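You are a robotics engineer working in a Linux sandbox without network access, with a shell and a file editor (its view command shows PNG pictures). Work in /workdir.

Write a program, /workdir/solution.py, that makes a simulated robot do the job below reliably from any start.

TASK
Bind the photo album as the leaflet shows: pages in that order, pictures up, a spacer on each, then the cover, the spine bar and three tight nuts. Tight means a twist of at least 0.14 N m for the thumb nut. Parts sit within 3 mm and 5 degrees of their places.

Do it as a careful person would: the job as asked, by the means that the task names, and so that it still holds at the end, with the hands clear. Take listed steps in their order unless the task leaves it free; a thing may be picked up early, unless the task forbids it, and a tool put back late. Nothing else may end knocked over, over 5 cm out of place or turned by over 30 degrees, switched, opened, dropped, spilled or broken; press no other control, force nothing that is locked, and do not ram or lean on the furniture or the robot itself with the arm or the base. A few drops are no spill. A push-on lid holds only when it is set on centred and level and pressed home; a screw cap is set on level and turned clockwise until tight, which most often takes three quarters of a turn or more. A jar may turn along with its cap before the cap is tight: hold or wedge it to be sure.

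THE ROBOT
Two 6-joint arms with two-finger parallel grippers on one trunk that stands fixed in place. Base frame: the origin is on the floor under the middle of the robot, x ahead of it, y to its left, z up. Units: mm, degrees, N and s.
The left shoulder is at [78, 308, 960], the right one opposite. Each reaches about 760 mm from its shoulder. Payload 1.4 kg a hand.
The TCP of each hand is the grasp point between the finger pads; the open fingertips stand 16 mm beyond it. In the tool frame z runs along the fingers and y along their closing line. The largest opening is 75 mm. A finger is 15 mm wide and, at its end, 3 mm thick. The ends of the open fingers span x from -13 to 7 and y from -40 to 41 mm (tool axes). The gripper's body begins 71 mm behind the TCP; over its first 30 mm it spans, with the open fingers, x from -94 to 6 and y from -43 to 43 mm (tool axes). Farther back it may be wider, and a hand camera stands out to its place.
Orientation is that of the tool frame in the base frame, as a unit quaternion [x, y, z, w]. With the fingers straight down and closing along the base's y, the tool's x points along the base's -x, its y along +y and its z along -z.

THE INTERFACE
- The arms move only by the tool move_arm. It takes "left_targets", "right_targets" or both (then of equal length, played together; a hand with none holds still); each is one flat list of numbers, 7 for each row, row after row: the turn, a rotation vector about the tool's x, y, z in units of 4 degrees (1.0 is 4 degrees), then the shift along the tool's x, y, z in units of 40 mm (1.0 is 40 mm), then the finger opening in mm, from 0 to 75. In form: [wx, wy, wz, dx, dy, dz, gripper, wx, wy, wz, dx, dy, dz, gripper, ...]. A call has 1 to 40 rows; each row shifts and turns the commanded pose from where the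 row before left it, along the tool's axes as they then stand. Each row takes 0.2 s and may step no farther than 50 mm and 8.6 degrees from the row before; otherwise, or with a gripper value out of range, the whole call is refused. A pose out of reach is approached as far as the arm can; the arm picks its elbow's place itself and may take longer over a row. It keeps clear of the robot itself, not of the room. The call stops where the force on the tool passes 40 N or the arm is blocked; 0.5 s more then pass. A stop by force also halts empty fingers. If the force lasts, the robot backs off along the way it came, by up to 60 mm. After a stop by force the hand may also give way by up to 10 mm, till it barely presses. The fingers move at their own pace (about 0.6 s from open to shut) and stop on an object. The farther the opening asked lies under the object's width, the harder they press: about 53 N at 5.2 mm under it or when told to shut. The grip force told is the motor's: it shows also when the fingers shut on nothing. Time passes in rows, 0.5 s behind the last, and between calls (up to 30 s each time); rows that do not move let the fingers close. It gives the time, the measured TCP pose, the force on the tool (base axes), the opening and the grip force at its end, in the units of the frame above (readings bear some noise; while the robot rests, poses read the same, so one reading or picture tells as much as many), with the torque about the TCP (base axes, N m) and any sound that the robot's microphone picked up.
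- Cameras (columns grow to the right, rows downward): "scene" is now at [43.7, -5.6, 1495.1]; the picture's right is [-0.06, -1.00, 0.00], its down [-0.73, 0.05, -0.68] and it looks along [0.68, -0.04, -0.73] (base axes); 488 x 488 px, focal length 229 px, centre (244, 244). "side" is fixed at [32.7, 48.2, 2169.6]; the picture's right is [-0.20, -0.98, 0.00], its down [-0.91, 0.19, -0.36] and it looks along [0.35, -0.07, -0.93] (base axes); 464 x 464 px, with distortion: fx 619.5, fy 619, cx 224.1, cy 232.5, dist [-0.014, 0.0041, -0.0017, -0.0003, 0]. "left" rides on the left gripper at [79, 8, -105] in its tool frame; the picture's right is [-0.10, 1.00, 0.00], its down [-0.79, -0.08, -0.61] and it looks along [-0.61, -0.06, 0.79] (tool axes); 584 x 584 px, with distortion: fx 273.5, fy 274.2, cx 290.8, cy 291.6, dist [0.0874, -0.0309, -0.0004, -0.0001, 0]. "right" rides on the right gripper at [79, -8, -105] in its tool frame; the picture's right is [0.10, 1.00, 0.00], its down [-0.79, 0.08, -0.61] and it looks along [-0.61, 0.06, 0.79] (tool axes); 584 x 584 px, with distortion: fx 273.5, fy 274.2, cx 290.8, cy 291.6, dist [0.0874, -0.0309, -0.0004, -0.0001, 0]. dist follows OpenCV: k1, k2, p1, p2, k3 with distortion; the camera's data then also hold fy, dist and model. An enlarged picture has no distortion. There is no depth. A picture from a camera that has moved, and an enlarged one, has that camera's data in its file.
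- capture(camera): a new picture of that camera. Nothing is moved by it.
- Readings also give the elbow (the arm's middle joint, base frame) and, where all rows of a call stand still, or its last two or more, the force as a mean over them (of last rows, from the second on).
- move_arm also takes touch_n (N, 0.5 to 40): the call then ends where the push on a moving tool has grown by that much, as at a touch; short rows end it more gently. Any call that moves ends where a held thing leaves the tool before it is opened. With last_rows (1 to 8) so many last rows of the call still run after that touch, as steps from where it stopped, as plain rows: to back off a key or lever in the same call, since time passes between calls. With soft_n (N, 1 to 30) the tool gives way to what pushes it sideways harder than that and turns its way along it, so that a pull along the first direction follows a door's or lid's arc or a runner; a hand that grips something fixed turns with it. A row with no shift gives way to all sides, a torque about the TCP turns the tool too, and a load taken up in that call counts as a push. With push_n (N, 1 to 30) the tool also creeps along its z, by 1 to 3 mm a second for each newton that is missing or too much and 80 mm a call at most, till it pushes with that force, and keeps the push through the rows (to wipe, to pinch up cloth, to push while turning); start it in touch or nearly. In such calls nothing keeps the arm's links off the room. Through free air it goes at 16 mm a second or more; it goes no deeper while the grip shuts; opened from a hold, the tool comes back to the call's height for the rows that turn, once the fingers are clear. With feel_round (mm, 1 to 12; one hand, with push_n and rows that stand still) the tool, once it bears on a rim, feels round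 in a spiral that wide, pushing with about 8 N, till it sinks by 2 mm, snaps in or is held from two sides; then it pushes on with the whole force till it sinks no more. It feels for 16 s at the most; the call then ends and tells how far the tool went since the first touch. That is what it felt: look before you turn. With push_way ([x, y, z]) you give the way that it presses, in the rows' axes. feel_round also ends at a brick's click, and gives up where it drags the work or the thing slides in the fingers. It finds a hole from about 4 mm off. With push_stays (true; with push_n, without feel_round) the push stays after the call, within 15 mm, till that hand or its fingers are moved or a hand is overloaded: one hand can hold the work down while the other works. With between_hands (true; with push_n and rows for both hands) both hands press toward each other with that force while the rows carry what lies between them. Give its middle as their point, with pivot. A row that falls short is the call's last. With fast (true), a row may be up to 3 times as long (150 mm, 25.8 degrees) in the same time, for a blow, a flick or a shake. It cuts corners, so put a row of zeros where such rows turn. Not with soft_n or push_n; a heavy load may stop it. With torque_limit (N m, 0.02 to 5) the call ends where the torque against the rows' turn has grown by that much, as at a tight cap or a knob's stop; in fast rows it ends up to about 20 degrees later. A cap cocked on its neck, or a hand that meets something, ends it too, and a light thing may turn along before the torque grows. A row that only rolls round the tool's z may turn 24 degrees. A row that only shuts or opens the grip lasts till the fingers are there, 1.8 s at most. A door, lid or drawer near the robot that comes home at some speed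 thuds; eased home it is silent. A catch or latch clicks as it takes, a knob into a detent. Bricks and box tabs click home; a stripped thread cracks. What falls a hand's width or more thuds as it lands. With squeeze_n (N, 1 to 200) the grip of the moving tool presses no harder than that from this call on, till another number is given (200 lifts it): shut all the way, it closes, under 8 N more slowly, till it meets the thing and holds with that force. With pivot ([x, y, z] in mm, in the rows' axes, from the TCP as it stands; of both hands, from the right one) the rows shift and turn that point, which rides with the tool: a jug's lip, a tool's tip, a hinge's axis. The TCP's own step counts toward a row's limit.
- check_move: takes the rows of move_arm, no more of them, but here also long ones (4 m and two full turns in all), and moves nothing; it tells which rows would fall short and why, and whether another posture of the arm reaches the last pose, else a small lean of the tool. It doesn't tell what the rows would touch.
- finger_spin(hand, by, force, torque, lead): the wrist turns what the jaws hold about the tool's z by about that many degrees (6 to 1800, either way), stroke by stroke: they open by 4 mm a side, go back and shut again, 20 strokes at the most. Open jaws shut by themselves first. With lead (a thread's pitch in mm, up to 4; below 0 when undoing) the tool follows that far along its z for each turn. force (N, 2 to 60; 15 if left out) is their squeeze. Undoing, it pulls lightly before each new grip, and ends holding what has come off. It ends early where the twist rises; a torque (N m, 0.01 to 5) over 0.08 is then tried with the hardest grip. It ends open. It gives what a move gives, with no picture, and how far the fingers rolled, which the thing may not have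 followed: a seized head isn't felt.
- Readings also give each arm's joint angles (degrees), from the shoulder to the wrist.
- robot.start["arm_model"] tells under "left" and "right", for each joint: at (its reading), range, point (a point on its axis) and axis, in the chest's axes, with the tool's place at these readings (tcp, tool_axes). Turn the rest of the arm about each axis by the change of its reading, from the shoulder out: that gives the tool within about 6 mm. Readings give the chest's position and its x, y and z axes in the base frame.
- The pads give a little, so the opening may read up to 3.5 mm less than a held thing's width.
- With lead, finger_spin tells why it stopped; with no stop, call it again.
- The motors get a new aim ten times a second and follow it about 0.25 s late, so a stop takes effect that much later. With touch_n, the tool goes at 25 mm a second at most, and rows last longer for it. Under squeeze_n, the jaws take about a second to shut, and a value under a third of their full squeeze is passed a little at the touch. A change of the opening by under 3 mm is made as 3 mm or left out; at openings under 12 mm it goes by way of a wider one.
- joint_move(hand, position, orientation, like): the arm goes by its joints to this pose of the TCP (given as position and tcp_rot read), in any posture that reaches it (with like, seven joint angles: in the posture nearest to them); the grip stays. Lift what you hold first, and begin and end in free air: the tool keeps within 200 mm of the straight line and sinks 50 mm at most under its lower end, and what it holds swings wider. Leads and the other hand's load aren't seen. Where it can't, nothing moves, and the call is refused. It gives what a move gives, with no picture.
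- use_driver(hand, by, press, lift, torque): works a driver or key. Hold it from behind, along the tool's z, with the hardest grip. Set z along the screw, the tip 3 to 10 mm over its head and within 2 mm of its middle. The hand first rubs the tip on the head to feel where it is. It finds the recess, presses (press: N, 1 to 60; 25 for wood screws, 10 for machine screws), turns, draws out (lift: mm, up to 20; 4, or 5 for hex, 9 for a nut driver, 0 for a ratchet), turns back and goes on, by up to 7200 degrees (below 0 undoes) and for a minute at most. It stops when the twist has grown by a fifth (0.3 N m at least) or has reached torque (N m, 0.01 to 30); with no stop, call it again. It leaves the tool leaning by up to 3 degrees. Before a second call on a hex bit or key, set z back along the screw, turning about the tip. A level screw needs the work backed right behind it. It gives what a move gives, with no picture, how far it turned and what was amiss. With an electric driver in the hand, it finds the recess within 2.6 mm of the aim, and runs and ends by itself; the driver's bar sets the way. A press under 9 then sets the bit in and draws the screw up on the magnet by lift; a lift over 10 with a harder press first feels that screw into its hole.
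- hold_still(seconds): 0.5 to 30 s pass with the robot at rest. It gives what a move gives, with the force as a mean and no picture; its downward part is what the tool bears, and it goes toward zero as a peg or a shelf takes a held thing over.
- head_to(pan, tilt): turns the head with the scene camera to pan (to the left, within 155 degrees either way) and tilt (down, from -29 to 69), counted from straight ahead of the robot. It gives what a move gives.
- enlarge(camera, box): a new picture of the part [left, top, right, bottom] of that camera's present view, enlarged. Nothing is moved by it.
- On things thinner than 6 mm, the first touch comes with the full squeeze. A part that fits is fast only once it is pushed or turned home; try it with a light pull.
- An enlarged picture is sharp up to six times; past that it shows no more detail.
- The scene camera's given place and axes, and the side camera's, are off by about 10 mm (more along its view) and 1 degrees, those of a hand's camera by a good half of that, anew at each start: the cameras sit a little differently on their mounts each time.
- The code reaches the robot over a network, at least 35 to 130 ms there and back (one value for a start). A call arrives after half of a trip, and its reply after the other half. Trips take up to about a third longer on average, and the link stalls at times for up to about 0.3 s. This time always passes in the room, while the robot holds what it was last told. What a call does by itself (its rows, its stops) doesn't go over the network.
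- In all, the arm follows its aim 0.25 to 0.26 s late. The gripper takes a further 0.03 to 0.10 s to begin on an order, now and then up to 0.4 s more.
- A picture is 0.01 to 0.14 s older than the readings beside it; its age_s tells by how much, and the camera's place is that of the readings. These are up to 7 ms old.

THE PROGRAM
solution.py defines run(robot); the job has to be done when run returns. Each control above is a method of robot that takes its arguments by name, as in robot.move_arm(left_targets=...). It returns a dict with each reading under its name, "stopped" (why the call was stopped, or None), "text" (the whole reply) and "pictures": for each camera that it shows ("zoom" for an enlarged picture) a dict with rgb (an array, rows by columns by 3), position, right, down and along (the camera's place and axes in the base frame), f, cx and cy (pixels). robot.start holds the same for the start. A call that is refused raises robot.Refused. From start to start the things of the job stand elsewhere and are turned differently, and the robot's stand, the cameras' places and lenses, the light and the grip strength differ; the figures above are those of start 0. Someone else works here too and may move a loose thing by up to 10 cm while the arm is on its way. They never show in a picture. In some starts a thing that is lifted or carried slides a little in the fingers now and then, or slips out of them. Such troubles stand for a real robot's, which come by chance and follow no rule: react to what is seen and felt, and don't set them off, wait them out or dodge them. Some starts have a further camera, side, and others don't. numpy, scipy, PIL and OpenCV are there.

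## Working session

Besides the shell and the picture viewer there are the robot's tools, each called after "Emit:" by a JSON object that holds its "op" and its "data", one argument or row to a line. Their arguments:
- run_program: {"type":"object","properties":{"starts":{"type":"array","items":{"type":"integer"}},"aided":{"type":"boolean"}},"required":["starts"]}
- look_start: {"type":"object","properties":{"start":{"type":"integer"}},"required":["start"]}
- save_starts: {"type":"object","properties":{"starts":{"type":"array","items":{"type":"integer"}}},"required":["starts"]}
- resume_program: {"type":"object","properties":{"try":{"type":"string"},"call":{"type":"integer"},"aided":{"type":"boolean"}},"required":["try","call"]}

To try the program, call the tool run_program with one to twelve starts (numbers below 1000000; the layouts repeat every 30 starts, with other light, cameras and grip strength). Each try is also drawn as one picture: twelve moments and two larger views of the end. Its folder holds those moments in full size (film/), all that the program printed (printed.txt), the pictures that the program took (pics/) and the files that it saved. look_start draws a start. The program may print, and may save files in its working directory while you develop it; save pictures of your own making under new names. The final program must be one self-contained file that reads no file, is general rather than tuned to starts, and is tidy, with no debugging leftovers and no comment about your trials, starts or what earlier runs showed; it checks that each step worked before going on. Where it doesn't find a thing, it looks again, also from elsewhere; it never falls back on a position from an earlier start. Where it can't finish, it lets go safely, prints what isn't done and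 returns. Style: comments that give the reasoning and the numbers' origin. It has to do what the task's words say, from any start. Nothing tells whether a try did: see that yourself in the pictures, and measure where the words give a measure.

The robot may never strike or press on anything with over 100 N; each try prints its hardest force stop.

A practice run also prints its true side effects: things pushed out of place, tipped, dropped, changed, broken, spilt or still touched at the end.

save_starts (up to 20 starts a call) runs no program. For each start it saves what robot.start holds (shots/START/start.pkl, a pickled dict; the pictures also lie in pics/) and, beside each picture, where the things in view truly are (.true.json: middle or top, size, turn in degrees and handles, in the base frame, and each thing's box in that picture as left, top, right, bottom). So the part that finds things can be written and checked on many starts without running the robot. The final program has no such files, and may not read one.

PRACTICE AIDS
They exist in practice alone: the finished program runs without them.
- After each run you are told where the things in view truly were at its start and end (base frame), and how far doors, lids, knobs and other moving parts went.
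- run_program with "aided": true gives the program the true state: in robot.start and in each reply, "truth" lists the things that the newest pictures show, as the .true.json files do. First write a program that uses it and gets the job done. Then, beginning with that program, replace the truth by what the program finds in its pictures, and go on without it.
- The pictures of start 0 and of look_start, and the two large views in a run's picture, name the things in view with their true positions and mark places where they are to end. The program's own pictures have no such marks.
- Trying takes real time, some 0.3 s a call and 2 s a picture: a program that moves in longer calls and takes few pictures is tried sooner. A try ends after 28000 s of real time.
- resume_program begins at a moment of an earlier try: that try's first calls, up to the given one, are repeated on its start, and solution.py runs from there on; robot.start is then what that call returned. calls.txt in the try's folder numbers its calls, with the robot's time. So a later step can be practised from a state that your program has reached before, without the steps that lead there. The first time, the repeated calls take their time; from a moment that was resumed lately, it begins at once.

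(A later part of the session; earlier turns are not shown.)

Emit:
{"op": "run_program", "data": {
  "starts": [200,201,202,203,204,205,206,207,208,209,210,211],
  "aided": false
}}

```text
start 200: the program ran to its end; ended at 1905 s after 1251 calls; force stops 0; side effects: none; picture: runs/045_start200/film.png
truly, at the start (base frame, mm): purple album page middle [520.0, -295.0, 824.0], turned 90.0 degrees; spacer strip middle [530.0, 123.0, 756.0], turned -90.0 degrees; blue album page middle [520.0, -397.0, 824.0], turned 90.0 degrees; spacer strip middle [530.0, 167.0, 756.0], turned -90.0 degrees; green album page middle [520.0, -227.0, 824.0], turned 90.0 degrees; spacer strip middle [530.0, 211.0, 756.0], turned -90.0 degrees; yellow album page middle [520.0, -363.0, 824.0], turned 90.0 degrees; spacer strip middle [530.0, 255.0, 756.0], turned -90.0 degrees; orange album page middle [520.0, -431.0, 824.0], turned 90.0 degrees; spacer strip middle [530.0, 299.0, 756.0], turned -90.0 degrees; red album page middle [520.0, -261.0, 824.0], turned 90.0 degrees; spacer strip middle [530.0, 343.0, 756.0], turned -90.0 degrees; album front cover middle [520.0, -330.0, 818.0], turned 90.0 degrees; spine bar middle [530.0, 387.0, 758.0], turned -90.0 degrees; thumb nut middle [391.0, 143.0, 747.0], turned -119.0 degrees; thumb nut middle [347.0, -42.0, 747.0], turned -90.0 degrees
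truly, at the end (base frame, mm): purple album page middle [528.0, -40.0, 782.0], turned 180.0 degrees; spacer strip middle [594.0, -41.0, 783.0], turned -180.0 degrees; blue album page middle [528.0, -40.0, 787.0], turned 180.0 degrees; spacer strip middle [594.0, -41.0, 788.0], turned 180.0 degrees; green album page middle [528.0, -41.0, 792.0], turned 180.0 degrees; spacer strip middle [594.0, -41.0, 792.0], turned 180.0 degrees; yellow album page middle [528.0, -40.0, 797.0], turned 180.0 degrees; spacer strip middle [595.0, -41.0, 797.0], turned 180.0 degrees; orange album page middle [529.0, -40.0, 803.0], turned 180.0 degrees; spacer strip middle [594.0, -40.0, 802.0], turned 180.0 degrees; red album page middle [529.0, -40.0, 808.0], turned 180.0 degrees; spacer strip middle [594.0, -40.0, 807.0], turned 180.0 degrees; album front cover middle [536.0, -40.0, 814.0], turned 180.0 degrees; spine bar middle [595.0, -40.0, 816.0], turned 180.0 degrees; thumb nut middle [595.0, 18.0, 826.0], turned 157.0 degrees; thumb nut middle [595.0, -98.0, 827.0], turned -129.0 degrees
The album is bound.

start 201: the program ran to its end; ended at 1828 s after 1174 calls; force stops 0; side effects: none; picture: runs/045_start201/film.png
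truly, at the start (base frame, mm): purple album page middle [470.0, -195.0, 824.0], turned 90.0 degrees; spacer strip middle [480.0, 223.0, 756.0], turned -90.0 degrees; blue album page middle [470.0, -297.0, 824.0], turned 90.0 degrees; spacer strip middle [480.0, 267.0, 756.0], turned -90.0 degrees; green album page middle [470.0, -127.0, 824.0], turned 90.0 degrees; spacer strip middle [480.0, 311.0, 756.0], turned -90.0 degrees; yellow album page middle [470.0, -263.0, 824.0], turned 90.0 degrees; spacer strip middle [480.0, 355.0, 756.0], turned -90.0 degrees; orange album page middle [470.0, -331.0, 824.0], turned 90.0 degrees; spacer strip middle [480.0, 399.0, 756.0], turned -90.0 degrees; red album page middle [470.0, -161.0, 824.0], turned 90.0 degrees; spacer strip middle [480.0, 443.0, 756.0], turned -90.0 degrees; album front cover middle [470.0, -230.0, 818.0], turned 90.0 degrees; spine bar middle [480.0, 487.0, 758.0], turned -90.0 degrees; thumb nut middle [305.0, 436.0, 747.0], turned -60.0 degrees; thumb nut middle [401.0, 63.0, 747.0], turned 123.0 degrees
truly, at the end (base frame, mm): purple album page middle [478.0, 61.0, 782.0], turned 180.0 degrees; spacer strip middle [544.0, 60.0, 783.0], turned 180.0 degrees; blue album page middle [478.0, 61.0, 787.0], turned 180.0 degrees; spacer strip middle [544.0, 60.0, 788.0], turned -180.0 degrees; green album page middle [478.0, 61.0, 792.0], turned 180.0 degrees; spacer strip middle [544.0, 60.0, 792.0], turned 180.0 degrees; yellow album page middle [478.0, 61.0, 798.0], turned 180.0 degrees; spacer strip middle [544.0, 60.0, 797.0], turned 180.0 degrees; orange album page middle [479.0, 61.0, 803.0], turned 180.0 degrees; spacer strip middle [544.0, 60.0, 802.0], turned 180.0 degrees; red album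 page middle [479.0, 61.0, 809.0], turned 180.0 degrees; spacer strip middle [544.0, 60.0, 807.0], turned 180.0 degrees; album front cover middle [486.0, 62.0, 814.0], turned 179.0 degrees; spine bar middle [545.0, 61.0, 816.0], turned 180.0 degrees; thumb nut middle [545.0, 118.0, 826.0], turned 58.0 degrees; thumb nut middle [545.0, 60.0, 826.0], turned -51.0 degrees
The album is bound.

start 202: the program ran to its end; ended at 2046 s after 1374 calls; force stops 0; side effects: none; picture: runs/045_start202/film.png
truly, at the start (base frame, mm): purple album page middle [520.0, -295.0, 824.0], turned 90.0 degrees; spacer strip middle [530.0, 123.0, 756.0], turned -90.0 degrees; blue album page middle [520.0, -397.0, 824.0], turned 90.0 degrees; spacer strip middle [530.0, 167.0, 756.0], turned -90.0 degrees; green album page middle [520.0, -227.0, 824.0], turned 90.0 degrees; spacer strip middle [530.0, 211.0, 756.0], turned -90.0 degrees; yellow album page middle [520.0, -363.0, 824.0], turned 90.0 degrees; spacer strip middle [530.0, 255.0, 756.0], turned -90.0 degrees; orange album page middle [520.0, -431.0, 824.0], turned 90.0 degrees; spacer strip middle [530.0, 299.0, 756.0], turned -90.0 degrees; red album page middle [520.0, -261.0, 824.0], turned 90.0 degrees; spacer strip middle [530.0, 343.0, 756.0], turned -90.0 degrees; album front cover middle [520.0, -330.0, 818.0], turned 90.0 degrees; spine bar middle [530.0, 387.0, 758.0], turned -90.0 degrees; thumb nut middle [328.0, 233.0, 747.0], turned -136.0 degrees; thumb nut middle [471.0, -89.0, 747.0], turned 175.0 degrees
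truly, at the end (base frame, mm): purple album page middle [528.0, -40.0, 782.0], turned -180.0 degrees; spacer strip middle [594.0, -41.0, 783.0], turned -180.0 degrees; blue album page middle [528.0, -40.0, 787.0], turned -180.0 degrees; spacer strip middle [594.0, -41.0, 788.0], turned -180.0 degrees; green album page middle [528.0, -40.0, 792.0], turned -180.0 degrees; spacer strip middle [594.0, -41.0, 792.0], turned -180.0 degrees; yellow album page middle [528.0, -40.0, 798.0], turned -180.0 degrees; spacer strip middle [594.0, -40.0, 797.0], turned -180.0 degrees; orange album page middle [528.0, -40.0, 803.0], turned -180.0 degrees; spacer strip middle [594.0, -41.0, 802.0], turned -180.0 degrees; red album page middle [529.0, -40.0, 809.0], turned -180.0 degrees; spacer strip middle [594.0, -40.0, 807.0], turned 180.0 degrees; album front cover middle [535.0, -40.0, 814.0], turned 180.0 degrees; spine bar middle [595.0, -40.0, 816.0], turned -180.0 degrees; thumb nut middle [594.0, 18.0, 826.0], turned 175.0 degrees; thumb nut middle [594.0, -40.0, 826.0], turned -140.0 degrees
The album is bound.

start 203: the program ran to its end; ended at 1786 s after 1076 calls; force stops 0; side effects: none; picture: runs/045_start203/film.png
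truly, at the start (base frame, mm): purple album page middle [420.0, -195.0, 824.0], turned 90.0 degrees; spacer strip middle [430.0, 223.0, 756.0], turned -90.0 degrees; blue album page middle [420.0, -297.0, 824.0], turned 90.0 degrees; spacer strip middle [430.0, 267.0, 756.0], turned -90.0 degrees; green album page middle [420.0, -127.0, 824.0], turned 90.0 degrees; spacer strip middle [430.0, 311.0, 756.0], turned -90.0 degrees; yellow album page middle [420.0, -263.0, 824.0], turned 90.0 degrees; spacer strip middle [430.0, 355.0, 756.0], turned -90.0 degrees; orange album page middle [420.0, -331.0, 824.0], turned 90.0 degrees; spacer strip middle [430.0, 399.0, 756.0], turned -90.0 degrees; red album page middle [420.0, -161.0, 824.0], turned 90.0 degrees; spacer strip middle [430.0, 443.0, 756.0], turned -90.0 degrees; album front cover middle [420.0, -230.0, 818.0], turned 90.0 degrees; spine bar middle [430.0, 487.0, 758.0], turned -90.0 degrees; thumb nut middle [204.0, 292.0, 747.0], turned 83.0 degrees; thumb nut middle [266.0, 46.0, 747.0], turned -132.0 degrees
truly, at the end (base frame, mm): purple album page middle [428.0, 61.0, 782.0], turned 180.0 degrees; spacer strip middle [493.0, 60.0, 783.0], turned 180.0 degrees; blue album page middle [428.0, 61.0, 787.0], turned 180.0 degrees; spacer strip middle [493.0, 60.0, 788.0], turned 180.0 degrees; green album page middle [428.0, 61.0, 792.0], turned 180.0 degrees; spacer strip middle [493.0, 61.0, 792.0], turned 180.0 degrees; yellow album page middle [428.0, 61.0, 797.0], turned 180.0 degrees; spacer strip middle [494.0, 60.0, 797.0], turned 180.0 degrees; orange album page middle [428.0, 61.0, 803.0], turned 180.0 degrees; spacer strip middle [494.0, 61.0, 802.0], turned 180.0 degrees; red album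 page middle [428.0, 61.0, 809.0], turned -180.0 degrees; spacer strip middle [494.0, 61.0, 807.0], turned 180.0 degrees; album front cover middle [435.0, 62.0, 814.0], turned 179.0 degrees; spine bar middle [495.0, 61.0, 816.0], turned 180.0 degrees; thumb nut middle [494.0, 61.0, 826.0], turned -83.0 degrees; thumb nut middle [494.0, 119.0, 826.0], turned 157.0 degrees
The album is bound.

start 204: the program ran to its end; ended at 1958 s after 1223 calls; force stops 0; side effects: none; picture: runs/045_start204/film.png
truly, at the start (base frame, mm): purple album page middle [470.0, -195.0, 824.0], turned 90.0 degrees; spacer strip middle [480.0, 223.0, 756.0], turned -90.0 degrees; blue album page middle [470.0, -297.0, 824.0], turned 90.0 degrees; spacer strip middle [480.0, 267.0, 756.0], turned -90.0 degrees; green album page middle [470.0, -127.0, 824.0], turned 90.0 degrees; spacer strip middle [480.0, 311.0, 756.0], turned -90.0 degrees; yellow album page middle [470.0, -263.0, 824.0], turned 90.0 degrees; spacer strip middle [480.0, 355.0, 756.0], turned -90.0 degrees; orange album page middle [470.0, -331.0, 824.0], turned 90.0 degrees; spacer strip middle [480.0, 399.0, 756.0], turned -90.0 degrees; red album page middle [470.0, -161.0, 824.0], turned 90.0 degrees; spacer strip middle [480.0, 443.0, 756.0], turned -90.0 degrees; album front cover middle [470.0, -230.0, 818.0], turned 90.0 degrees; spine bar middle [480.0, 487.0, 758.0], turned -90.0 degrees; thumb nut middle [259.0, 287.0, 747.0], turned -24.0 degrees; thumb nut middle [420.0, 115.0, 747.0], turned -40.0 degrees
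truly, at the end (base frame, mm): purple album page middle [478.0, 61.0, 782.0], turned -180.0 degrees; spacer strip middle [543.0, 60.0, 783.0], turned -180.0 degrees; blue album page middle [478.0, 61.0, 787.0], turned -180.0 degrees; spacer strip middle [544.0, 59.0, 788.0], turned 180.0 degrees; green album page middle [478.0, 61.0, 792.0], turned -180.0 degrees; spacer strip middle [543.0, 60.0, 792.0], turned -180.0 degrees; yellow album page middle [478.0, 60.0, 798.0], turned -180.0 degrees; spacer strip middle [543.0, 59.0, 797.0], turned -180.0 degrees; orange album page middle [478.0, 61.0, 803.0], turned -180.0 degrees; spacer strip middle [544.0, 59.0, 802.0], turned 180.0 degrees; red album page middle [479.0, 61.0, 809.0], turned 180.0 degrees; spacer strip middle [544.0, 60.0, 807.0], turned 180.0 degrees; album front cover middle [485.0, 61.0, 814.0], turned 179.0 degrees; spine bar middle [545.0, 61.0, 816.0], turned -180.0 degrees; thumb nut middle [544.0, 118.0, 826.0], turned -62.0 degrees; thumb nut middle [544.0, 60.0, 826.0], turned 93.0 degrees
The album is bound.

start 205: the program ran to its end; ended at 1799 s after 1082 calls; force stops 0; side effects: none; picture: runs/045_start205/film.png
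truly, at the start (base frame, mm): purple album page middle [470.0, -195.0, 824.0], turned 90.0 degrees; spacer strip middle [480.0, 223.0, 756.0], turned -90.0 degrees; blue album page middle [470.0, -297.0, 824.0], turned 90.0 degrees; spacer strip middle [480.0, 267.0, 756.0], turned -90.0 degrees; green album page middle [470.0, -127.0, 824.0], turned 90.0 degrees; spacer strip middle [480.0, 311.0, 756.0], turned -90.0 degrees; yellow album page middle [470.0, -263.0, 824.0], turned 90.0 degrees; spacer strip middle [480.0, 355.0, 756.0], turned -90.0 degrees; orange album page middle [470.0, -331.0, 824.0], turned 90.0 degrees; spacer strip middle [480.0, 399.0, 756.0], turned -90.0 degrees; red album page middle [470.0, -161.0, 824.0], turned 90.0 degrees; spacer strip middle [480.0, 443.0, 756.0], turned -90.0 degrees; album front cover middle [470.0, -230.0, 818.0], turned 90.0 degrees; spine bar middle [480.0, 487.0, 758.0], turned -90.0 degrees; thumb nut middle [389.0, 30.0, 747.0], turned -104.0 degrees; thumb nut middle [360.0, 136.0, 747.0], turned -142.0 degrees
truly, at the end (base frame, mm): purple album page middle [478.0, 61.0, 782.0], turned 180.0 degrees; spacer strip middle [544.0, 59.0, 783.0], turned 180.0 degrees; blue album page middle [478.0, 60.0, 787.0], turned 180.0 degrees; spacer strip middle [544.0, 59.0, 787.0], turned 180.0 degrees; green album page middle [478.0, 59.0, 791.0], turned 180.0 degrees; spacer strip middle [544.0, 59.0, 792.0], turned 180.0 degrees; yellow album page middle [478.0, 60.0, 797.0], turned 180.0 degrees; spacer strip middle [545.0, 60.0, 797.0], turned 180.0 degrees; orange album page middle [479.0, 61.0, 803.0], turned 180.0 degrees; spacer strip middle [545.0, 59.0, 802.0], turned 180.0 degrees; red album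 page middle [480.0, 60.0, 808.0], turned -180.0 degrees; spacer strip middle [545.0, 60.0, 806.0], turned 180.0 degrees; album front cover middle [486.0, 61.0, 813.0], turned 180.0 degrees; spine bar middle [545.0, 61.0, 816.0], turned 180.0 degrees; thumb nut middle [545.0, 118.0, 826.0], turned 132.0 degrees; thumb nut middle [545.0, 60.0, 826.0], turned 84.0 degrees
The album is bound.

start 206: the program ran to its end; ended at 745 s after 572 calls; force stops 0; side effects: none; picture: runs/045_start206/film.png
truly, at the start (base frame, mm): purple album page middle [520.0, -295.0, 824.0], turned 90.0 degrees; spacer strip middle [530.0, 123.0, 756.0], turned -90.0 degrees; blue album page middle [520.0, -397.0, 824.0], turned 90.0 degrees; spacer strip middle [530.0, 167.0, 756.0], turned -90.0 degrees; green album page middle [520.0, -227.0, 824.0], turned 90.0 degrees; spacer strip middle [530.0, 211.0, 756.0], turned -90.0 degrees; yellow album page middle [520.0, -363.0, 824.0], turned 90.0 degrees; spacer strip middle [530.0, 255.0, 756.0], turned -90.0 degrees; orange album page middle [520.0, -431.0, 824.0], turned 90.0 degrees; spacer strip middle [530.0, 299.0, 756.0], turned -90.0 degrees; red album page middle [520.0, -261.0, 824.0], turned 90.0 degrees; spacer strip middle [530.0, 343.0, 756.0], turned -90.0 degrees; album front cover middle [520.0, -330.0, 818.0], turned 90.0 degrees; spine bar middle [530.0, 387.0, 758.0], turned -90.0 degrees; thumb nut middle [443.0, 54.0, 747.0], turned 46.0 degrees; thumb nut middle [403.0, 111.0, 747.0], turned 139.0 degrees
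truly, at the end (base frame, mm): purple album page middle [527.0, -39.0, 782.0], turned -180.0 degrees; spacer strip middle [594.0, -39.0, 783.0], turned -180.0 degrees; blue album page middle [527.0, -39.0, 787.0], turned -180.0 degrees; spacer strip middle [594.0, -40.0, 788.0], turned 180.0 degrees; green album page middle [528.0, -39.0, 792.0], turned -180.0 degrees; spacer strip middle [593.0, -39.0, 793.0], turned -180.0 degrees; yellow album page middle [528.0, -39.0, 797.0], turned -180.0 degrees; spacer strip middle [593.0, -39.0, 798.0], turned 180.0 degrees; orange album page middle [528.0, -39.0, 802.0], turned -180.0 degrees; spacer strip middle [593.0, -39.0, 803.0], turned -180.0 degrees; red album page middle [528.0, -39.0, 807.0], turned -179.0 degrees; spacer strip middle [350.0, -188.0, 741.0], turned 180.0 degrees; album front cover middle [520.0, -330.0, 818.0], turned 90.0 degrees; spine bar middle [530.0, 387.0, 758.0], turned -90.0 degrees; thumb nut middle [327.0, -11.0, 747.0], turned 15.0 degrees; thumb nut middle [403.0, 111.0, 747.0], turned 139.0 degrees
Trying again: the left arm cannot reach far enough.
Trying again: the left arm cannot reach far enough.
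Trying again: the left arm cannot reach far enough.
Giving up, as the left arm cannot reach far enough. Not done: spacer (12 of 14 parts), cover (13 of 14 parts), spine bar (14 of 14 parts), the right nut, the left nut, the middle nut, the last check of the nuts.

start 207: the program ran to its end; ended at 1820 s after 1128 calls; force stops 0; side effects: none; picture: runs/045_start207/film.png
truly, at the start (base frame, mm): purple album page middle [470.0, -245.0, 824.0], turned 90.0 degrees; spacer strip middle [480.0, 173.0, 756.0], turned -90.0 degrees; blue album page middle [470.0, -347.0, 824.0], turned 90.0 degrees; spacer strip middle [480.0, 217.0, 756.0], turned -90.0 degrees; green album page middle [470.0, -177.0, 824.0], turned 90.0 degrees; spacer strip middle [480.0, 261.0, 756.0], turned -90.0 degrees; yellow album page middle [470.0, -313.0, 824.0], turned 90.0 degrees; spacer strip middle [480.0, 305.0, 756.0], turned -90.0 degrees; orange album page middle [470.0, -381.0, 824.0], turned 90.0 degrees; spacer strip middle [480.0, 349.0, 756.0], turned -90.0 degrees; red album page middle [470.0, -211.0, 824.0], turned 90.0 degrees; spacer strip middle [480.0, 393.0, 756.0], turned -90.0 degrees; album front cover middle [470.0, -280.0, 818.0], turned 90.0 degrees; spine bar middle [480.0, 437.0, 758.0], turned -90.0 degrees; thumb nut middle [605.0, 468.0, 747.0], turned 111.0 degrees; thumb nut middle [271.0, 2.0, 747.0], turned 55.0 degrees
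truly, at the end (base frame, mm): purple album page middle [478.0, 11.0, 782.0], turned 180.0 degrees; spacer strip middle [544.0, 10.0, 783.0], turned 180.0 degrees; blue album page middle [478.0, 11.0, 787.0], turned 180.0 degrees; spacer strip middle [544.0, 10.0, 788.0], turned 180.0 degrees; green album page middle [478.0, 11.0, 792.0], turned 180.0 degrees; spacer strip middle [544.0, 10.0, 792.0], turned 180.0 degrees; yellow album page middle [478.0, 11.0, 797.0], turned 180.0 degrees; spacer strip middle [544.0, 10.0, 797.0], turned 180.0 degrees; orange album page middle [479.0, 11.0, 803.0], turned 180.0 degrees; spacer strip middle [544.0, 10.0, 802.0], turned 180.0 degrees; red album page middle [479.0, 11.0, 808.0], turned 180.0 degrees; spacer strip middle [545.0, 10.0, 807.0], turned 179.0 degrees; album front cover middle [486.0, 12.0, 813.0], turned 179.0 degrees; spine bar middle [545.0, 11.0, 816.0], turned 180.0 degrees; thumb nut middle [544.0, 68.0, 827.0], turned -12.0 degrees; thumb nut middle [544.0, 10.0, 826.0], turned -15.0 degrees
Trying again: the left hand has missed the nut.
The album is bound.

start 208: the program ran to its end; ended at 1969 s after 1287 calls; force stops 0; side effects: none; picture: runs/045_start208/film.png
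truly, at the start (base frame, mm): purple album page middle [520.0, -145.0, 824.0], turned 90.0 degrees; spacer strip middle [530.0, 273.0, 756.0], turned -90.0 degrees; blue album page middle [520.0, -247.0, 824.0], turned 90.0 degrees; spacer strip middle [530.0, 317.0, 756.0], turned -90.0 degrees; green album page middle [520.0, -77.0, 824.0], turned 90.0 degrees; spacer strip middle [530.0, 361.0, 756.0], turned -90.0 degrees; yellow album page middle [520.0, -213.0, 824.0], turned 90.0 degrees; spacer strip middle [530.0, 405.0, 756.0], turned -90.0 degrees; orange album page middle [520.0, -281.0, 824.0], turned 90.0 degrees; spacer strip middle [530.0, 449.0, 756.0], turned -90.0 degrees; red album page middle [520.0, -111.0, 824.0], turned 90.0 degrees; spacer strip middle [530.0, 493.0, 756.0], turned -90.0 degrees; album front cover middle [520.0, -180.0, 818.0], turned 90.0 degrees; spine bar middle [530.0, 537.0, 758.0], turned -90.0 degrees; thumb nut middle [426.0, 627.0, 747.0], turned -85.0 degrees; thumb nut middle [417.0, 56.0, 747.0], turned -145.0 degrees
truly, at the end (base frame, mm): purple album page middle [528.0, 111.0, 782.0], turned 180.0 degrees; spacer strip middle [594.0, 109.0, 783.0], turned 180.0 degrees; blue album page middle [528.0, 111.0, 787.0], turned 180.0 degrees; spacer strip middle [594.0, 110.0, 788.0], turned 180.0 degrees; green album page middle [528.0, 111.0, 792.0], turned 180.0 degrees; spacer strip middle [594.0, 110.0, 792.0], turned 180.0 degrees; yellow album page middle [528.0, 111.0, 797.0], turned 180.0 degrees; spacer strip middle [594.0, 109.0, 797.0], turned 180.0 degrees; orange album page middle [528.0, 111.0, 803.0], turned 180.0 degrees; spacer strip middle [594.0, 109.0, 802.0], turned 180.0 degrees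; red album page middle [529.0, 111.0, 808.0], turned 180.0 degrees; spacer strip middle [595.0, 110.0, 807.0], turned 180.0 degrees; album front cover middle [536.0, 111.0, 814.0], turned 180.0 degrees; spine bar middle [595.0, 110.0, 816.0], turned 180.0 degrees; thumb nut middle [595.0, 110.0, 826.0], turned 163.0 degrees; thumb nut middle [595.0, 52.0, 827.0], turned -150.0 degrees
Trying again: the spacer has slipped from the left hand.
The album is bound.

start 209: the program ran to its end; ended at 1969 s after 1241 calls; force stops 0; side effects: none; picture: runs/045_start209/film.png
truly, at the start (base frame, mm): purple album page middle [470.0, -295.0, 824.0], turned 90.0 degrees; spacer strip middle [480.0, 123.0, 756.0], turned -90.0 degrees; blue album page middle [470.0, -397.0, 824.0], turned 90.0 degrees; spacer strip middle [480.0, 167.0, 756.0], turned -90.0 degrees; green album page middle [470.0, -227.0, 824.0], turned 90.0 degrees; spacer strip middle [480.0, 211.0, 756.0], turned -90.0 degrees; yellow album page middle [470.0, -363.0, 824.0], turned 90.0 degrees; spacer strip middle [480.0, 255.0, 756.0], turned -90.0 degrees; orange album page middle [470.0, -431.0, 824.0], turned 90.0 degrees; spacer strip middle [480.0, 299.0, 756.0], turned -90.0 degrees; red album page middle [470.0, -261.0, 824.0], turned 90.0 degrees; spacer strip middle [480.0, 343.0, 756.0], turned -90.0 degrees; album front cover middle [470.0, -330.0, 818.0], turned 90.0 degrees; spine bar middle [480.0, 387.0, 758.0], turned -90.0 degrees; thumb nut middle [308.0, -55.0, 747.0], turned 117.0 degrees; thumb nut middle [262.0, 12.0, 747.0], turned 32.0 degrees
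truly, at the end (base frame, mm): purple album page middle [478.0, -39.0, 782.0], turned -180.0 degrees; spacer strip middle [543.0, -39.0, 783.0], turned 180.0 degrees; blue album page middle [478.0, -39.0, 787.0], turned 180.0 degrees; spacer strip middle [543.0, -40.0, 788.0], turned 180.0 degrees; green album page middle [478.0, -39.0, 792.0], turned 180.0 degrees; spacer strip middle [543.0, -39.0, 792.0], turned 180.0 degrees; yellow album page middle [478.0, -39.0, 797.0], turned -180.0 degrees; spacer strip middle [543.0, -40.0, 797.0], turned -180.0 degrees; orange album page middle [478.0, -39.0, 803.0], turned -180.0 degrees; spacer strip middle [544.0, -39.0, 802.0], turned -180.0 degrees; red album page middle [479.0, -39.0, 809.0], turned 180.0 degrees; spacer strip middle [545.0, -39.0, 807.0], turned -180.0 degrees; album front cover middle [486.0, -39.0, 814.0], turned -180.0 degrees; spine bar middle [545.0, -39.0, 816.0], turned 180.0 degrees; thumb nut middle [544.0, -97.0, 827.0], turned 72.0 degrees; thumb nut middle [544.0, -39.0, 826.0], turned 153.0 degrees
The album is bound.

start 210: the program ran to its end; ended at 2080 s after 1392 calls; force stops 0; side effects: none; picture: runs/045_start210/film.png
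truly, at the start (base frame, mm): purple album page middle [520.0, -295.0, 824.0], turned 90.0 degrees; spacer strip middle [530.0, 123.0, 756.0], turned -90.0 degrees; blue album page middle [520.0, -397.0, 824.0], turned 90.0 degrees; spacer strip middle [530.0, 167.0, 756.0], turned -90.0 degrees; green album page middle [520.0, -227.0, 824.0], turned 90.0 degrees; spacer strip middle [530.0, 211.0, 756.0], turned -90.0 degrees; yellow album page middle [520.0, -363.0, 824.0], turned 90.0 degrees; spacer strip middle [530.0, 255.0, 756.0], turned -90.0 degrees; orange album page middle [520.0, -431.0, 824.0], turned 90.0 degrees; spacer strip middle [530.0, 299.0, 756.0], turned -90.0 degrees; red album page middle [520.0, -261.0, 824.0], turned 90.0 degrees; spacer strip middle [530.0, 343.0, 756.0], turned -90.0 degrees; album front cover middle [520.0, -330.0, 818.0], turned 90.0 degrees; spine bar middle [530.0, 387.0, 758.0], turned -90.0 degrees; thumb nut middle [469.0, -88.0, 747.0], turned -44.0 degrees; thumb nut middle [392.0, -51.0, 747.0], turned -168.0 degrees
truly, at the end (base frame, mm): purple album page middle [528.0, -40.0, 782.0], turned -180.0 degrees; spacer strip middle [593.0, -41.0, 783.0], turned -180.0 degrees; blue album page middle [528.0, -40.0, 787.0], turned -180.0 degrees; spacer strip middle [593.0, -41.0, 787.0], turned -180.0 degrees; green album page middle [528.0, -41.0, 791.0], turned -180.0 degrees; spacer strip middle [593.0, -41.0, 792.0], turned -180.0 degrees; yellow album page middle [528.0, -40.0, 797.0], turned -180.0 degrees; spacer strip middle [594.0, -41.0, 797.0], turned 180.0 degrees; orange album page middle [529.0, -40.0, 802.0], turned 180.0 degrees; spacer strip middle [594.0, -40.0, 802.0], turned 180.0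 degrees; red album page middle [529.0, -40.0, 808.0], turned -180.0 degrees; spacer strip middle [595.0, -40.0, 807.0], turned -180.0 degrees; album front cover middle [536.0, -40.0, 813.0], turned -180.0 degrees; spine bar middle [595.0, -40.0, 816.0], turned 180.0 degrees; thumb nut middle [594.0, 18.0, 826.0], turned -11.0 degrees; thumb nut middle [594.0, -98.0, 827.0], turned -169.0 degrees
Trying again: a nut is not where it should be.
The album is bound.

start 211: the program ran to its end; ended at 1533 s after 998 calls; force stops 0; side effects: none; picture: runs/045_start211/film.png
truly, at the start (base frame, mm): purple album page middle [420.0, -295.0, 824.0], turned 90.0 degrees; spacer strip middle [430.0, 123.0, 756.0], turned -90.0 degrees; blue album page middle [420.0, -397.0, 824.0], turned 90.0 degrees; spacer strip middle [430.0, 167.0, 756.0], turned -90.0 degrees; green album page middle [420.0, -227.0, 824.0], turned 90.0 degrees; spacer strip middle [430.0, 211.0, 756.0], turned -90.0 degrees; yellow album page middle [420.0, -363.0, 824.0], turned 90.0 degrees; spacer strip middle [430.0, 255.0, 756.0], turned -90.0 degrees; orange album page middle [420.0, -431.0, 824.0], turned 90.0 degrees; spacer strip middle [430.0, 299.0, 756.0], turned -90.0 degrees; red album page middle [420.0, -261.0, 824.0], turned 90.0 degrees; spacer strip middle [430.0, 343.0, 756.0], turned -90.0 degrees; album front cover middle [420.0, -330.0, 818.0], turned 90.0 degrees; spine bar middle [430.0, 387.0, 758.0], turned -90.0 degrees; thumb nut middle [339.0, 67.0, 747.0], turned -88.0 degrees; thumb nut middle [355.0, 10.0, 747.0], turned -175.0 degrees
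truly, at the end (base frame, mm): purple album page middle [428.0, -39.0, 782.0], turned 180.0 degrees; spacer strip middle [494.0, -41.0, 783.0], turned 180.0 degrees; blue album page middle [428.0, -39.0, 787.0], turned 180.0 degrees; spacer strip middle [494.0, -41.0, 788.0], turned 180.0 degrees; green album page middle [428.0, -40.0, 792.0], turned 180.0 degrees; spacer strip middle [494.0, -41.0, 792.0], turned 180.0 degrees; yellow album page middle [429.0, -40.0, 797.0], turned 180.0 degrees; spacer strip middle [494.0, -40.0, 797.0], turned -180.0 degrees; orange album page middle [429.0, -40.0, 802.0], turned 180.0 degrees; spacer strip middle [495.0, -40.0, 802.0], turned 180.0 degrees; red album page middle [430.0, -39.0, 808.0], turned 180.0 degrees; spacer strip middle [495.0, -40.0, 807.0], turned 180.0 degrees; album front cover middle [436.0, -39.0, 813.0], turned 180.0 degrees; spine bar middle [495.0, -39.0, 816.0], turned 180.0 degrees; thumb nut middle [495.0, 18.0, 826.0], turned 171.0 degrees; thumb nut middle [494.0, -98.0, 827.0], turned -173.0 degrees
Trying again: a nut is not where it should be.
Trying again: a nut is not where it should be.
Trying again: a nut is not where it should be.
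Trying again: a nut is not where it should be.
Giving up, as a nut is not where it should be. Not done: the middle nut, the last check of the nuts.
```

```bash
cd /workdir; ./lg 045_start206 | awk '/=== PART 9/{n=1} n' | grep -E "^way|=== PART|TROUBLE|^  File|Trouble:|^high|^hover|^seen|^low|lifted|^shut" | sed 's/array//g; s/np.float64//g; s/File ".*", //' | cut -c1-200 | head -70
```

```text
=== PART 9 spacer clock 586.7 call 446
way spacer [  0. -24.  11.] [ -7.64 -41.93   2.93] [ 0. -8. -0.] 5.2
shut 21.4 10.0 [-0.1  -0.06  0.06  2.44  0.4   1.89] [-1.1  1.   0.5]
lifted 21.4 [-1.4  0.  -2.2]
high holes [-0.62 -0.19 83.79 -1.43 -0.19 84.15 -2.24 -0.18 84.5 ] F [-4.5  1.5  0.8] q [ 26.  61.  42.  43.  57. -64.] open 21.4
hover holes [-2.5   1.46 57.17 -2.52  1.46 57.31 -2.54  1.46 57.46] F [-2.8  1.5  0. ] q [ 26.  61.  48.  37.  58. -63.] open 21.1
seen holes [-0.37  0.91 39.1  -0.35  0.92 38.   -0.32  0.94 36.89] F [-3.7  1.5  0.9] q [ 26.  63.  49.  35.  58. -63.] open 21.4
low 36 holes [ 0.18  0.39 33.11 -0.04  0.39 32.78 -0.26  0.39 32.44] F [13.3 -5.9 -1.1] q [ 26.  63.  51.  32.  58. -63.] open 21.4
=== PART 10 page clock 626.5 call 481
way page [-35.   77.    2.5] -156 [2. 0. 0.] 8.0
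shut 4.4 50.4 [ 0.01 -0.1  -0.01  0.44 -0.44 -0.09] [-1.4 -0.1 -0.7]
lifted 4.4 [ 1.9 -0.2  0.1]
shut 4.4 50.9 [ 0.26  0.26  0.16  0.1  -0.51 -2.14] [1.4 0.3 0.8]
high holes [-3.71  3.95 72.6  -3.82  3.93 75.06 -3.92  3.91 77.52] F [-1.7  0.2  0.8] q [ 11.  64.  93. -63.  34.  83.] open 4.4
hover holes [-2.23 -0.89 58.75 -2.08 -0.89 60.93 -1.93 -0.9  63.11] F [-1.9  0.4  1.2] q [ 12.  67.  91. -65.  35.  83.] open 4.4
seen holes [ 0.88  0.23 41.36  0.65  0.23 43.47  0.42  0.22 45.59] F [-2.7  0.3  1.1] q [ 11.  71.  89. -66.  35.  84.] open 4.4
low 35 holes [ 0.27 -0.33 35.43  0.17 -0.33 37.43  0.07 -0.33 39.44] F [-0.6  0.9  3. ] q [ 12.  72.  88. -67.  35.  84.] open 4.4
=== PART 11 spacer clock 695.9 call 532
way spacer [  0. -24.  11.] [ -7.64 -41.93   2.93] [ 0. -8. -0.] 5.2
shut 21.4 10.1 [ 0.24 -0.03  0.08 -0.35  0.65  0.12] [ 0.7  0.1 -0.1]
lifted 21.4 [-0.6 -0.7 -2.3]
high holes [-2.37 -0.43 76.96 -1.64 -0.43 77.62 -0.9  -0.42 78.28] F [-5.2  2.4 -0.5] q [ 26.  60.  46.  39.  58. -64.] open 21.4
hover holes [-4.15  1.36 53.56 -4.56  1.36 52.97 -4.96  1.37 52.38] F [-2.6  1.   0.8] q [ 25.  62.  48.  38.  58. -66.] open 21.4
seen holes [ 1.23 -0.09 41.52  0.18  0.   44.69 -0.88  0.1  47.86] F [-5.3  2.4  0.6] q [ 25.  63.  48.  35.  57. -65.] open 21.4
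TROUBLE Traceback (most recent call last):
  line 1932, in persist
  line 1516, in stack
  line 1439, in thread
  line 773, in line
<run_path>.Trouble: the left arm cannot reach far enough
TROUBLE Traceback (most recent call last):
  line 1932, in persist
  line 1516, in stack
  line 1421, in thread
  line 989, in travel
<run_path>.Trouble: the left arm cannot reach far enough
TROUBLE Traceback (most recent call last):
  line 1932, in persist
  line 1516, in stack
  line 1421, in thread
  line 989, in travel
<run_path>.Trouble: the left arm cannot reach far enough
TROUBLE Traceback (most recent call last):
  line 1932, in persist
  line 1516, in stack
  line 1421, in thread
  line 989, in travel
<run_path>.Trouble: the left arm cannot reach far enough
```

```bash
cd /workdir; ./lg 045_start211 | grep -E "NUTS|^relay|^fetch nut" | sed 's/array//g; s/np.float64//g' | cut -c1-200; ./lg 045_start211 | awk '/=== NUT/{n++} n>=3' | grep -v "^    [a-z]\|^Traceback\|^ *^\|^ *~" | sed 's/array//g; s/np.float64//g; s/File ".*", //' | cut -c1-170 | head -60
```

```text
NUTS [([-155.06,  106.08,  -40.  ]), ([-138.35,   48.77,  -40.  ]), ([-286.14,  284.54,  -40.  ])]
relay [-155.06  106.08  -40.  ] left 8.0 -60 0 [ 0.  0. 45.] -> [-190.   25.  -40.] 8.0 -75
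relay [-138.35   48.77  -40.  ] left 8.0 30 5 [-38.97 -22.5   10.  ] -> [-190.  100.  -40.] 8.0 60
fetch nut right [-189.51   24.8   -40.  ] 8.0 75
NUTS [([-191.52,  100.13,  -40.  ]), ([-196.09,   22.25,  -40.  ]), ([-286.14,  284.5 ,  -40.  ])]
fetch nut right [-191.52  100.13  -40.  ] 8.0 75
fetch nut left [-196.09   22.25  -40.  ] 8.0 -75
fetch nut right [-286.14  284.5   -40.  ] 5.5 90
NUTS [([  0., -58.,  40.]), ([ 0., 58., 40.]), ([-286.21,  284.5 ,  -40.  ])]
fetch nut right [-286.21  284.5   -40.  ] 5.5 90
NUTS [([  0., -58.,  40.]), ([ 0., 58., 40.]), ([-286.3 ,  284.54,  -40.  ])]
fetch nut right [-286.3   284.54  -40.  ] 5.4 90
NUTS [([  0., -58.,  40.]), ([ 0., 58., 40.]), ([-286.26,  284.56,  -40.  ])]
fetch nut right [-286.26  284.56  -40.  ] 5.5 90
=== NUT 2 clock 830.1 call 809
sweeps [('left', 40, -105), ('right', 105, -35)]
fasten 2 left 37.5 -102.5
fetch nut left [-196.09   22.25  -40.  ] 8.0 -75
  locate nut [0.54] [ 0.03  0.01  0.   -1.15  0.1   0.77] [0.28 0.29 0.01 0.18 0.9  0.55] #263
at grasp [ 0.26  0.22  0.01 -0.27  0.44 -0.82] [ 1.2 -1.5 -0.6]
shut 19.2 16.2 [ 0.25  0.16 -0.06  0.54 -0.38 -0.52] [-0.2  1.   1.4]
  locate nut [0.74] [-0.12 -0.04 -0.    0.38 -0.23 -0.14] [0.56 0.59 0.01 0.19 1.08 0.31] #264
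nut lifted 19.2 [-8.53  0.11 19.27]
  fix left 0.54 [-0.2  -0.05  0.02 -0.24 -0.85  2.86] [0.15 0.23 0.18 0.66 0.56 0.47] #265
  locate nut [0.75] [ 0.03  0.02  0.    0.1  -0.04 -0.03] [0.58 0.56 0.01 0.71 0.61 0.26] #266
  nut at [-3.25 -2.99 76.67] [-0.37  0.05 -0.44]
  fix left 0.62 [-0.14  0.01  0.04 -0.38  0.47  0.44] [0.11 0.21 0.17 0.62 0.53 0.35] #267
  locate nut [0.76] [ 0.03 -0.05  0.    0.01 -0.02 -0.  ] [0.58 0.56 0.01 0.71 0.6  0.27] #268
  nut at [-1.4  -0.42 56.18] [-0.    0.33  0.19]
peck 0 [-0.17  0.7  44.99] [-0.4  0.5  1.3]
  fix left 0.62 [-0.06 -0.01 -0.03 -0.06  0.25  1.75] [0.19 0.22 0.18 0.73 0.88 0.46] #269
  locate nut [0.76] [-0.04  0.5   0.    0.4  -0.26  0.05] [0.58 0.56 0.01 0.71 0.61 0.26] #270
  nut at [-0.28  0.6  45.92] [-0.18  0.07  0.22]
stroke 0 stops 0 turned 70 0.19 [ 0.09 58.66 45.92] [-11.5   2.9  -1.6] [0.1  0.05 0.09] 18.9 16.0
  locate nut [0.69] [ 0.    0.   -0.    0.79 -1.09 -2.77] [0.01 0.01 0.01 0.62 0.35 0.23] #271
  miss [ 4.36 -2.83 -5.1 ] bias [0. 0. 0.]
  locate nut [0.72] [-0.    0.    0.    0.32  0.47 -0.25] [0.01 0.01 0.01 0.59 0.37 0.2 ] #272
  miss [0.47 1.41 0.46] bias [ 3.49 -2.26 -4.  ]
  shut [0.94 1.   1.8 ] 18.9
stroke 1 stops 0 turned 140 0.58 [ 1.19 58.04 42.7 ] [-10.1   1.8  -0.5] [0.09 0.08 0.08] 18.9 18.0
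  miss [-1.65 -1.41  0.09] bias [ 3.86 -1.14 -3.64]
  shut [-1.06 -0.77 -0.5 ] 18.9
stroke 2 stops 0 turned 140 0.97 [ 1.19 58.04 42.31] [-12.4   2.1  -1.1] [ 0.05 -0.01  0.06] 18.9 16.7
  miss [ 2.29  0.55 -0.18] bias [ 2.55 -2.27 -3.56]
  miss [-0.31  0.56 -0.53] bias [ 4.38 -1.83 -3.71]
  shut [0.12 0.31 0.32] 19.2
stroke 3 stops 0 turned 140 1.36 [ 1.19 58.04 41.93] [-11.8   2.9   0.2] [ 0.1  -0.08  0.07] 19.2 16.2
  miss [ 0.51 -0.55 -0.32] bias [ 4.13 -1.38 -4.13]
  shut [-0.37 -0.11 -0.08] 18.9
stroke 4 stops 0 turned 140 1.75 [ 1.19 58.04 41.54] [ 7.1 -1.6 -1.3] [0.07 0.11 0.11] 18.9 17.6
  locate nut [0.75] [ 0.    0.   -0.    0.02  0.12 -0.18] [0.01 0.01 0.01 0.59 0.36 0.2 ] #273
  miss [ 1.53  0.52 -0.35] bias [ 4.54 -1.82 -4.39]
  shut [ 0.48  0.93 -0.  ] 18.9
stroke 5 stops 0 turned 140 2.14 [ 1.21 58.16 40.97] [-9.9  3.2 -0.5] [0.11 0.11 0.1 ] 18.9 16.9
  miss [0.45 0.03 0.47] bias [ 5.76 -1.41 -4.67]
  shut [0.15 0.26 0.22] 19.2
stroke 6 stops 0 turned 140 2.52 [ 1.21 58.16 40.58] [-10.3   2.2  -0.9] [0.1  0.03 0.12] 19.2 16.4
  miss [-0.79  0.87 -0.84] bias [ 6.12 -1.38 -4.29]
  shut [0.37 0.85 0.15] 18.9
stroke 7 stops 0 turned 140 2.91 [ 1.21 58.16 40.19] [-1.3 -0.1 -1.6] [0.01 0.17 0.04] 18.9 17.5
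  miss [ 1.7  -0.72  0.46] bias [ 5.49 -0.69 -4.97]
  shut [0.39 0.02 0.08] 18.9
stroke 8 stops 0 turned 140 3.3 [ 1.21 58.16 39.8 ] [-12.4   4.2  -1.3] [ 0.08 -0.11  0.1 ] 18.9 18.7
  locate nut [0.77] [-0.    0.   -0.    0.    0.27  0.1 ] [0.01 0.01 0.01 0.6  0.38 0.21] #274
  miss [ 0.91  1.34 -0.89] bias [ 6.85 -1.26 -4.6 ]
  shut [0.53 1.26 0.01] 19.2
stroke 9 stops 0 turned 140 3.69 [ 1.22 58.43 39.51] [-12.5   3.2  -1.2] [ 0.03 -0.07  0.11] 19.2 16.1
  miss [-0.13 -1.29  0.66] bias [ 7.58 -0.19 -5.32]
  shut [-0.14 -0.22  0.65] 18.9
stroke 10 stops 0 turned 140 4.08 [ 1.22 58.43 39.12] [-11.6   2.6  -0.4] [ 0.06 -0.06  0.11] 18.9 18.4
  miss [-1.12 -0.41 -1.76] bias [ 7.48 -1.22 -4.79]
  shut [-0.01  0.2  -0.24] 18.9
stroke 11 stops 0 turned 140 4.47 [ 1.22 58.43 38.73] [-9.2  1.5  0.4] [0.14 0.12 0.13] 18.9 18.0
  miss [ 2.15  0.79 -0.67] bias [ 6.58 -1.55 -6.2 ]
```

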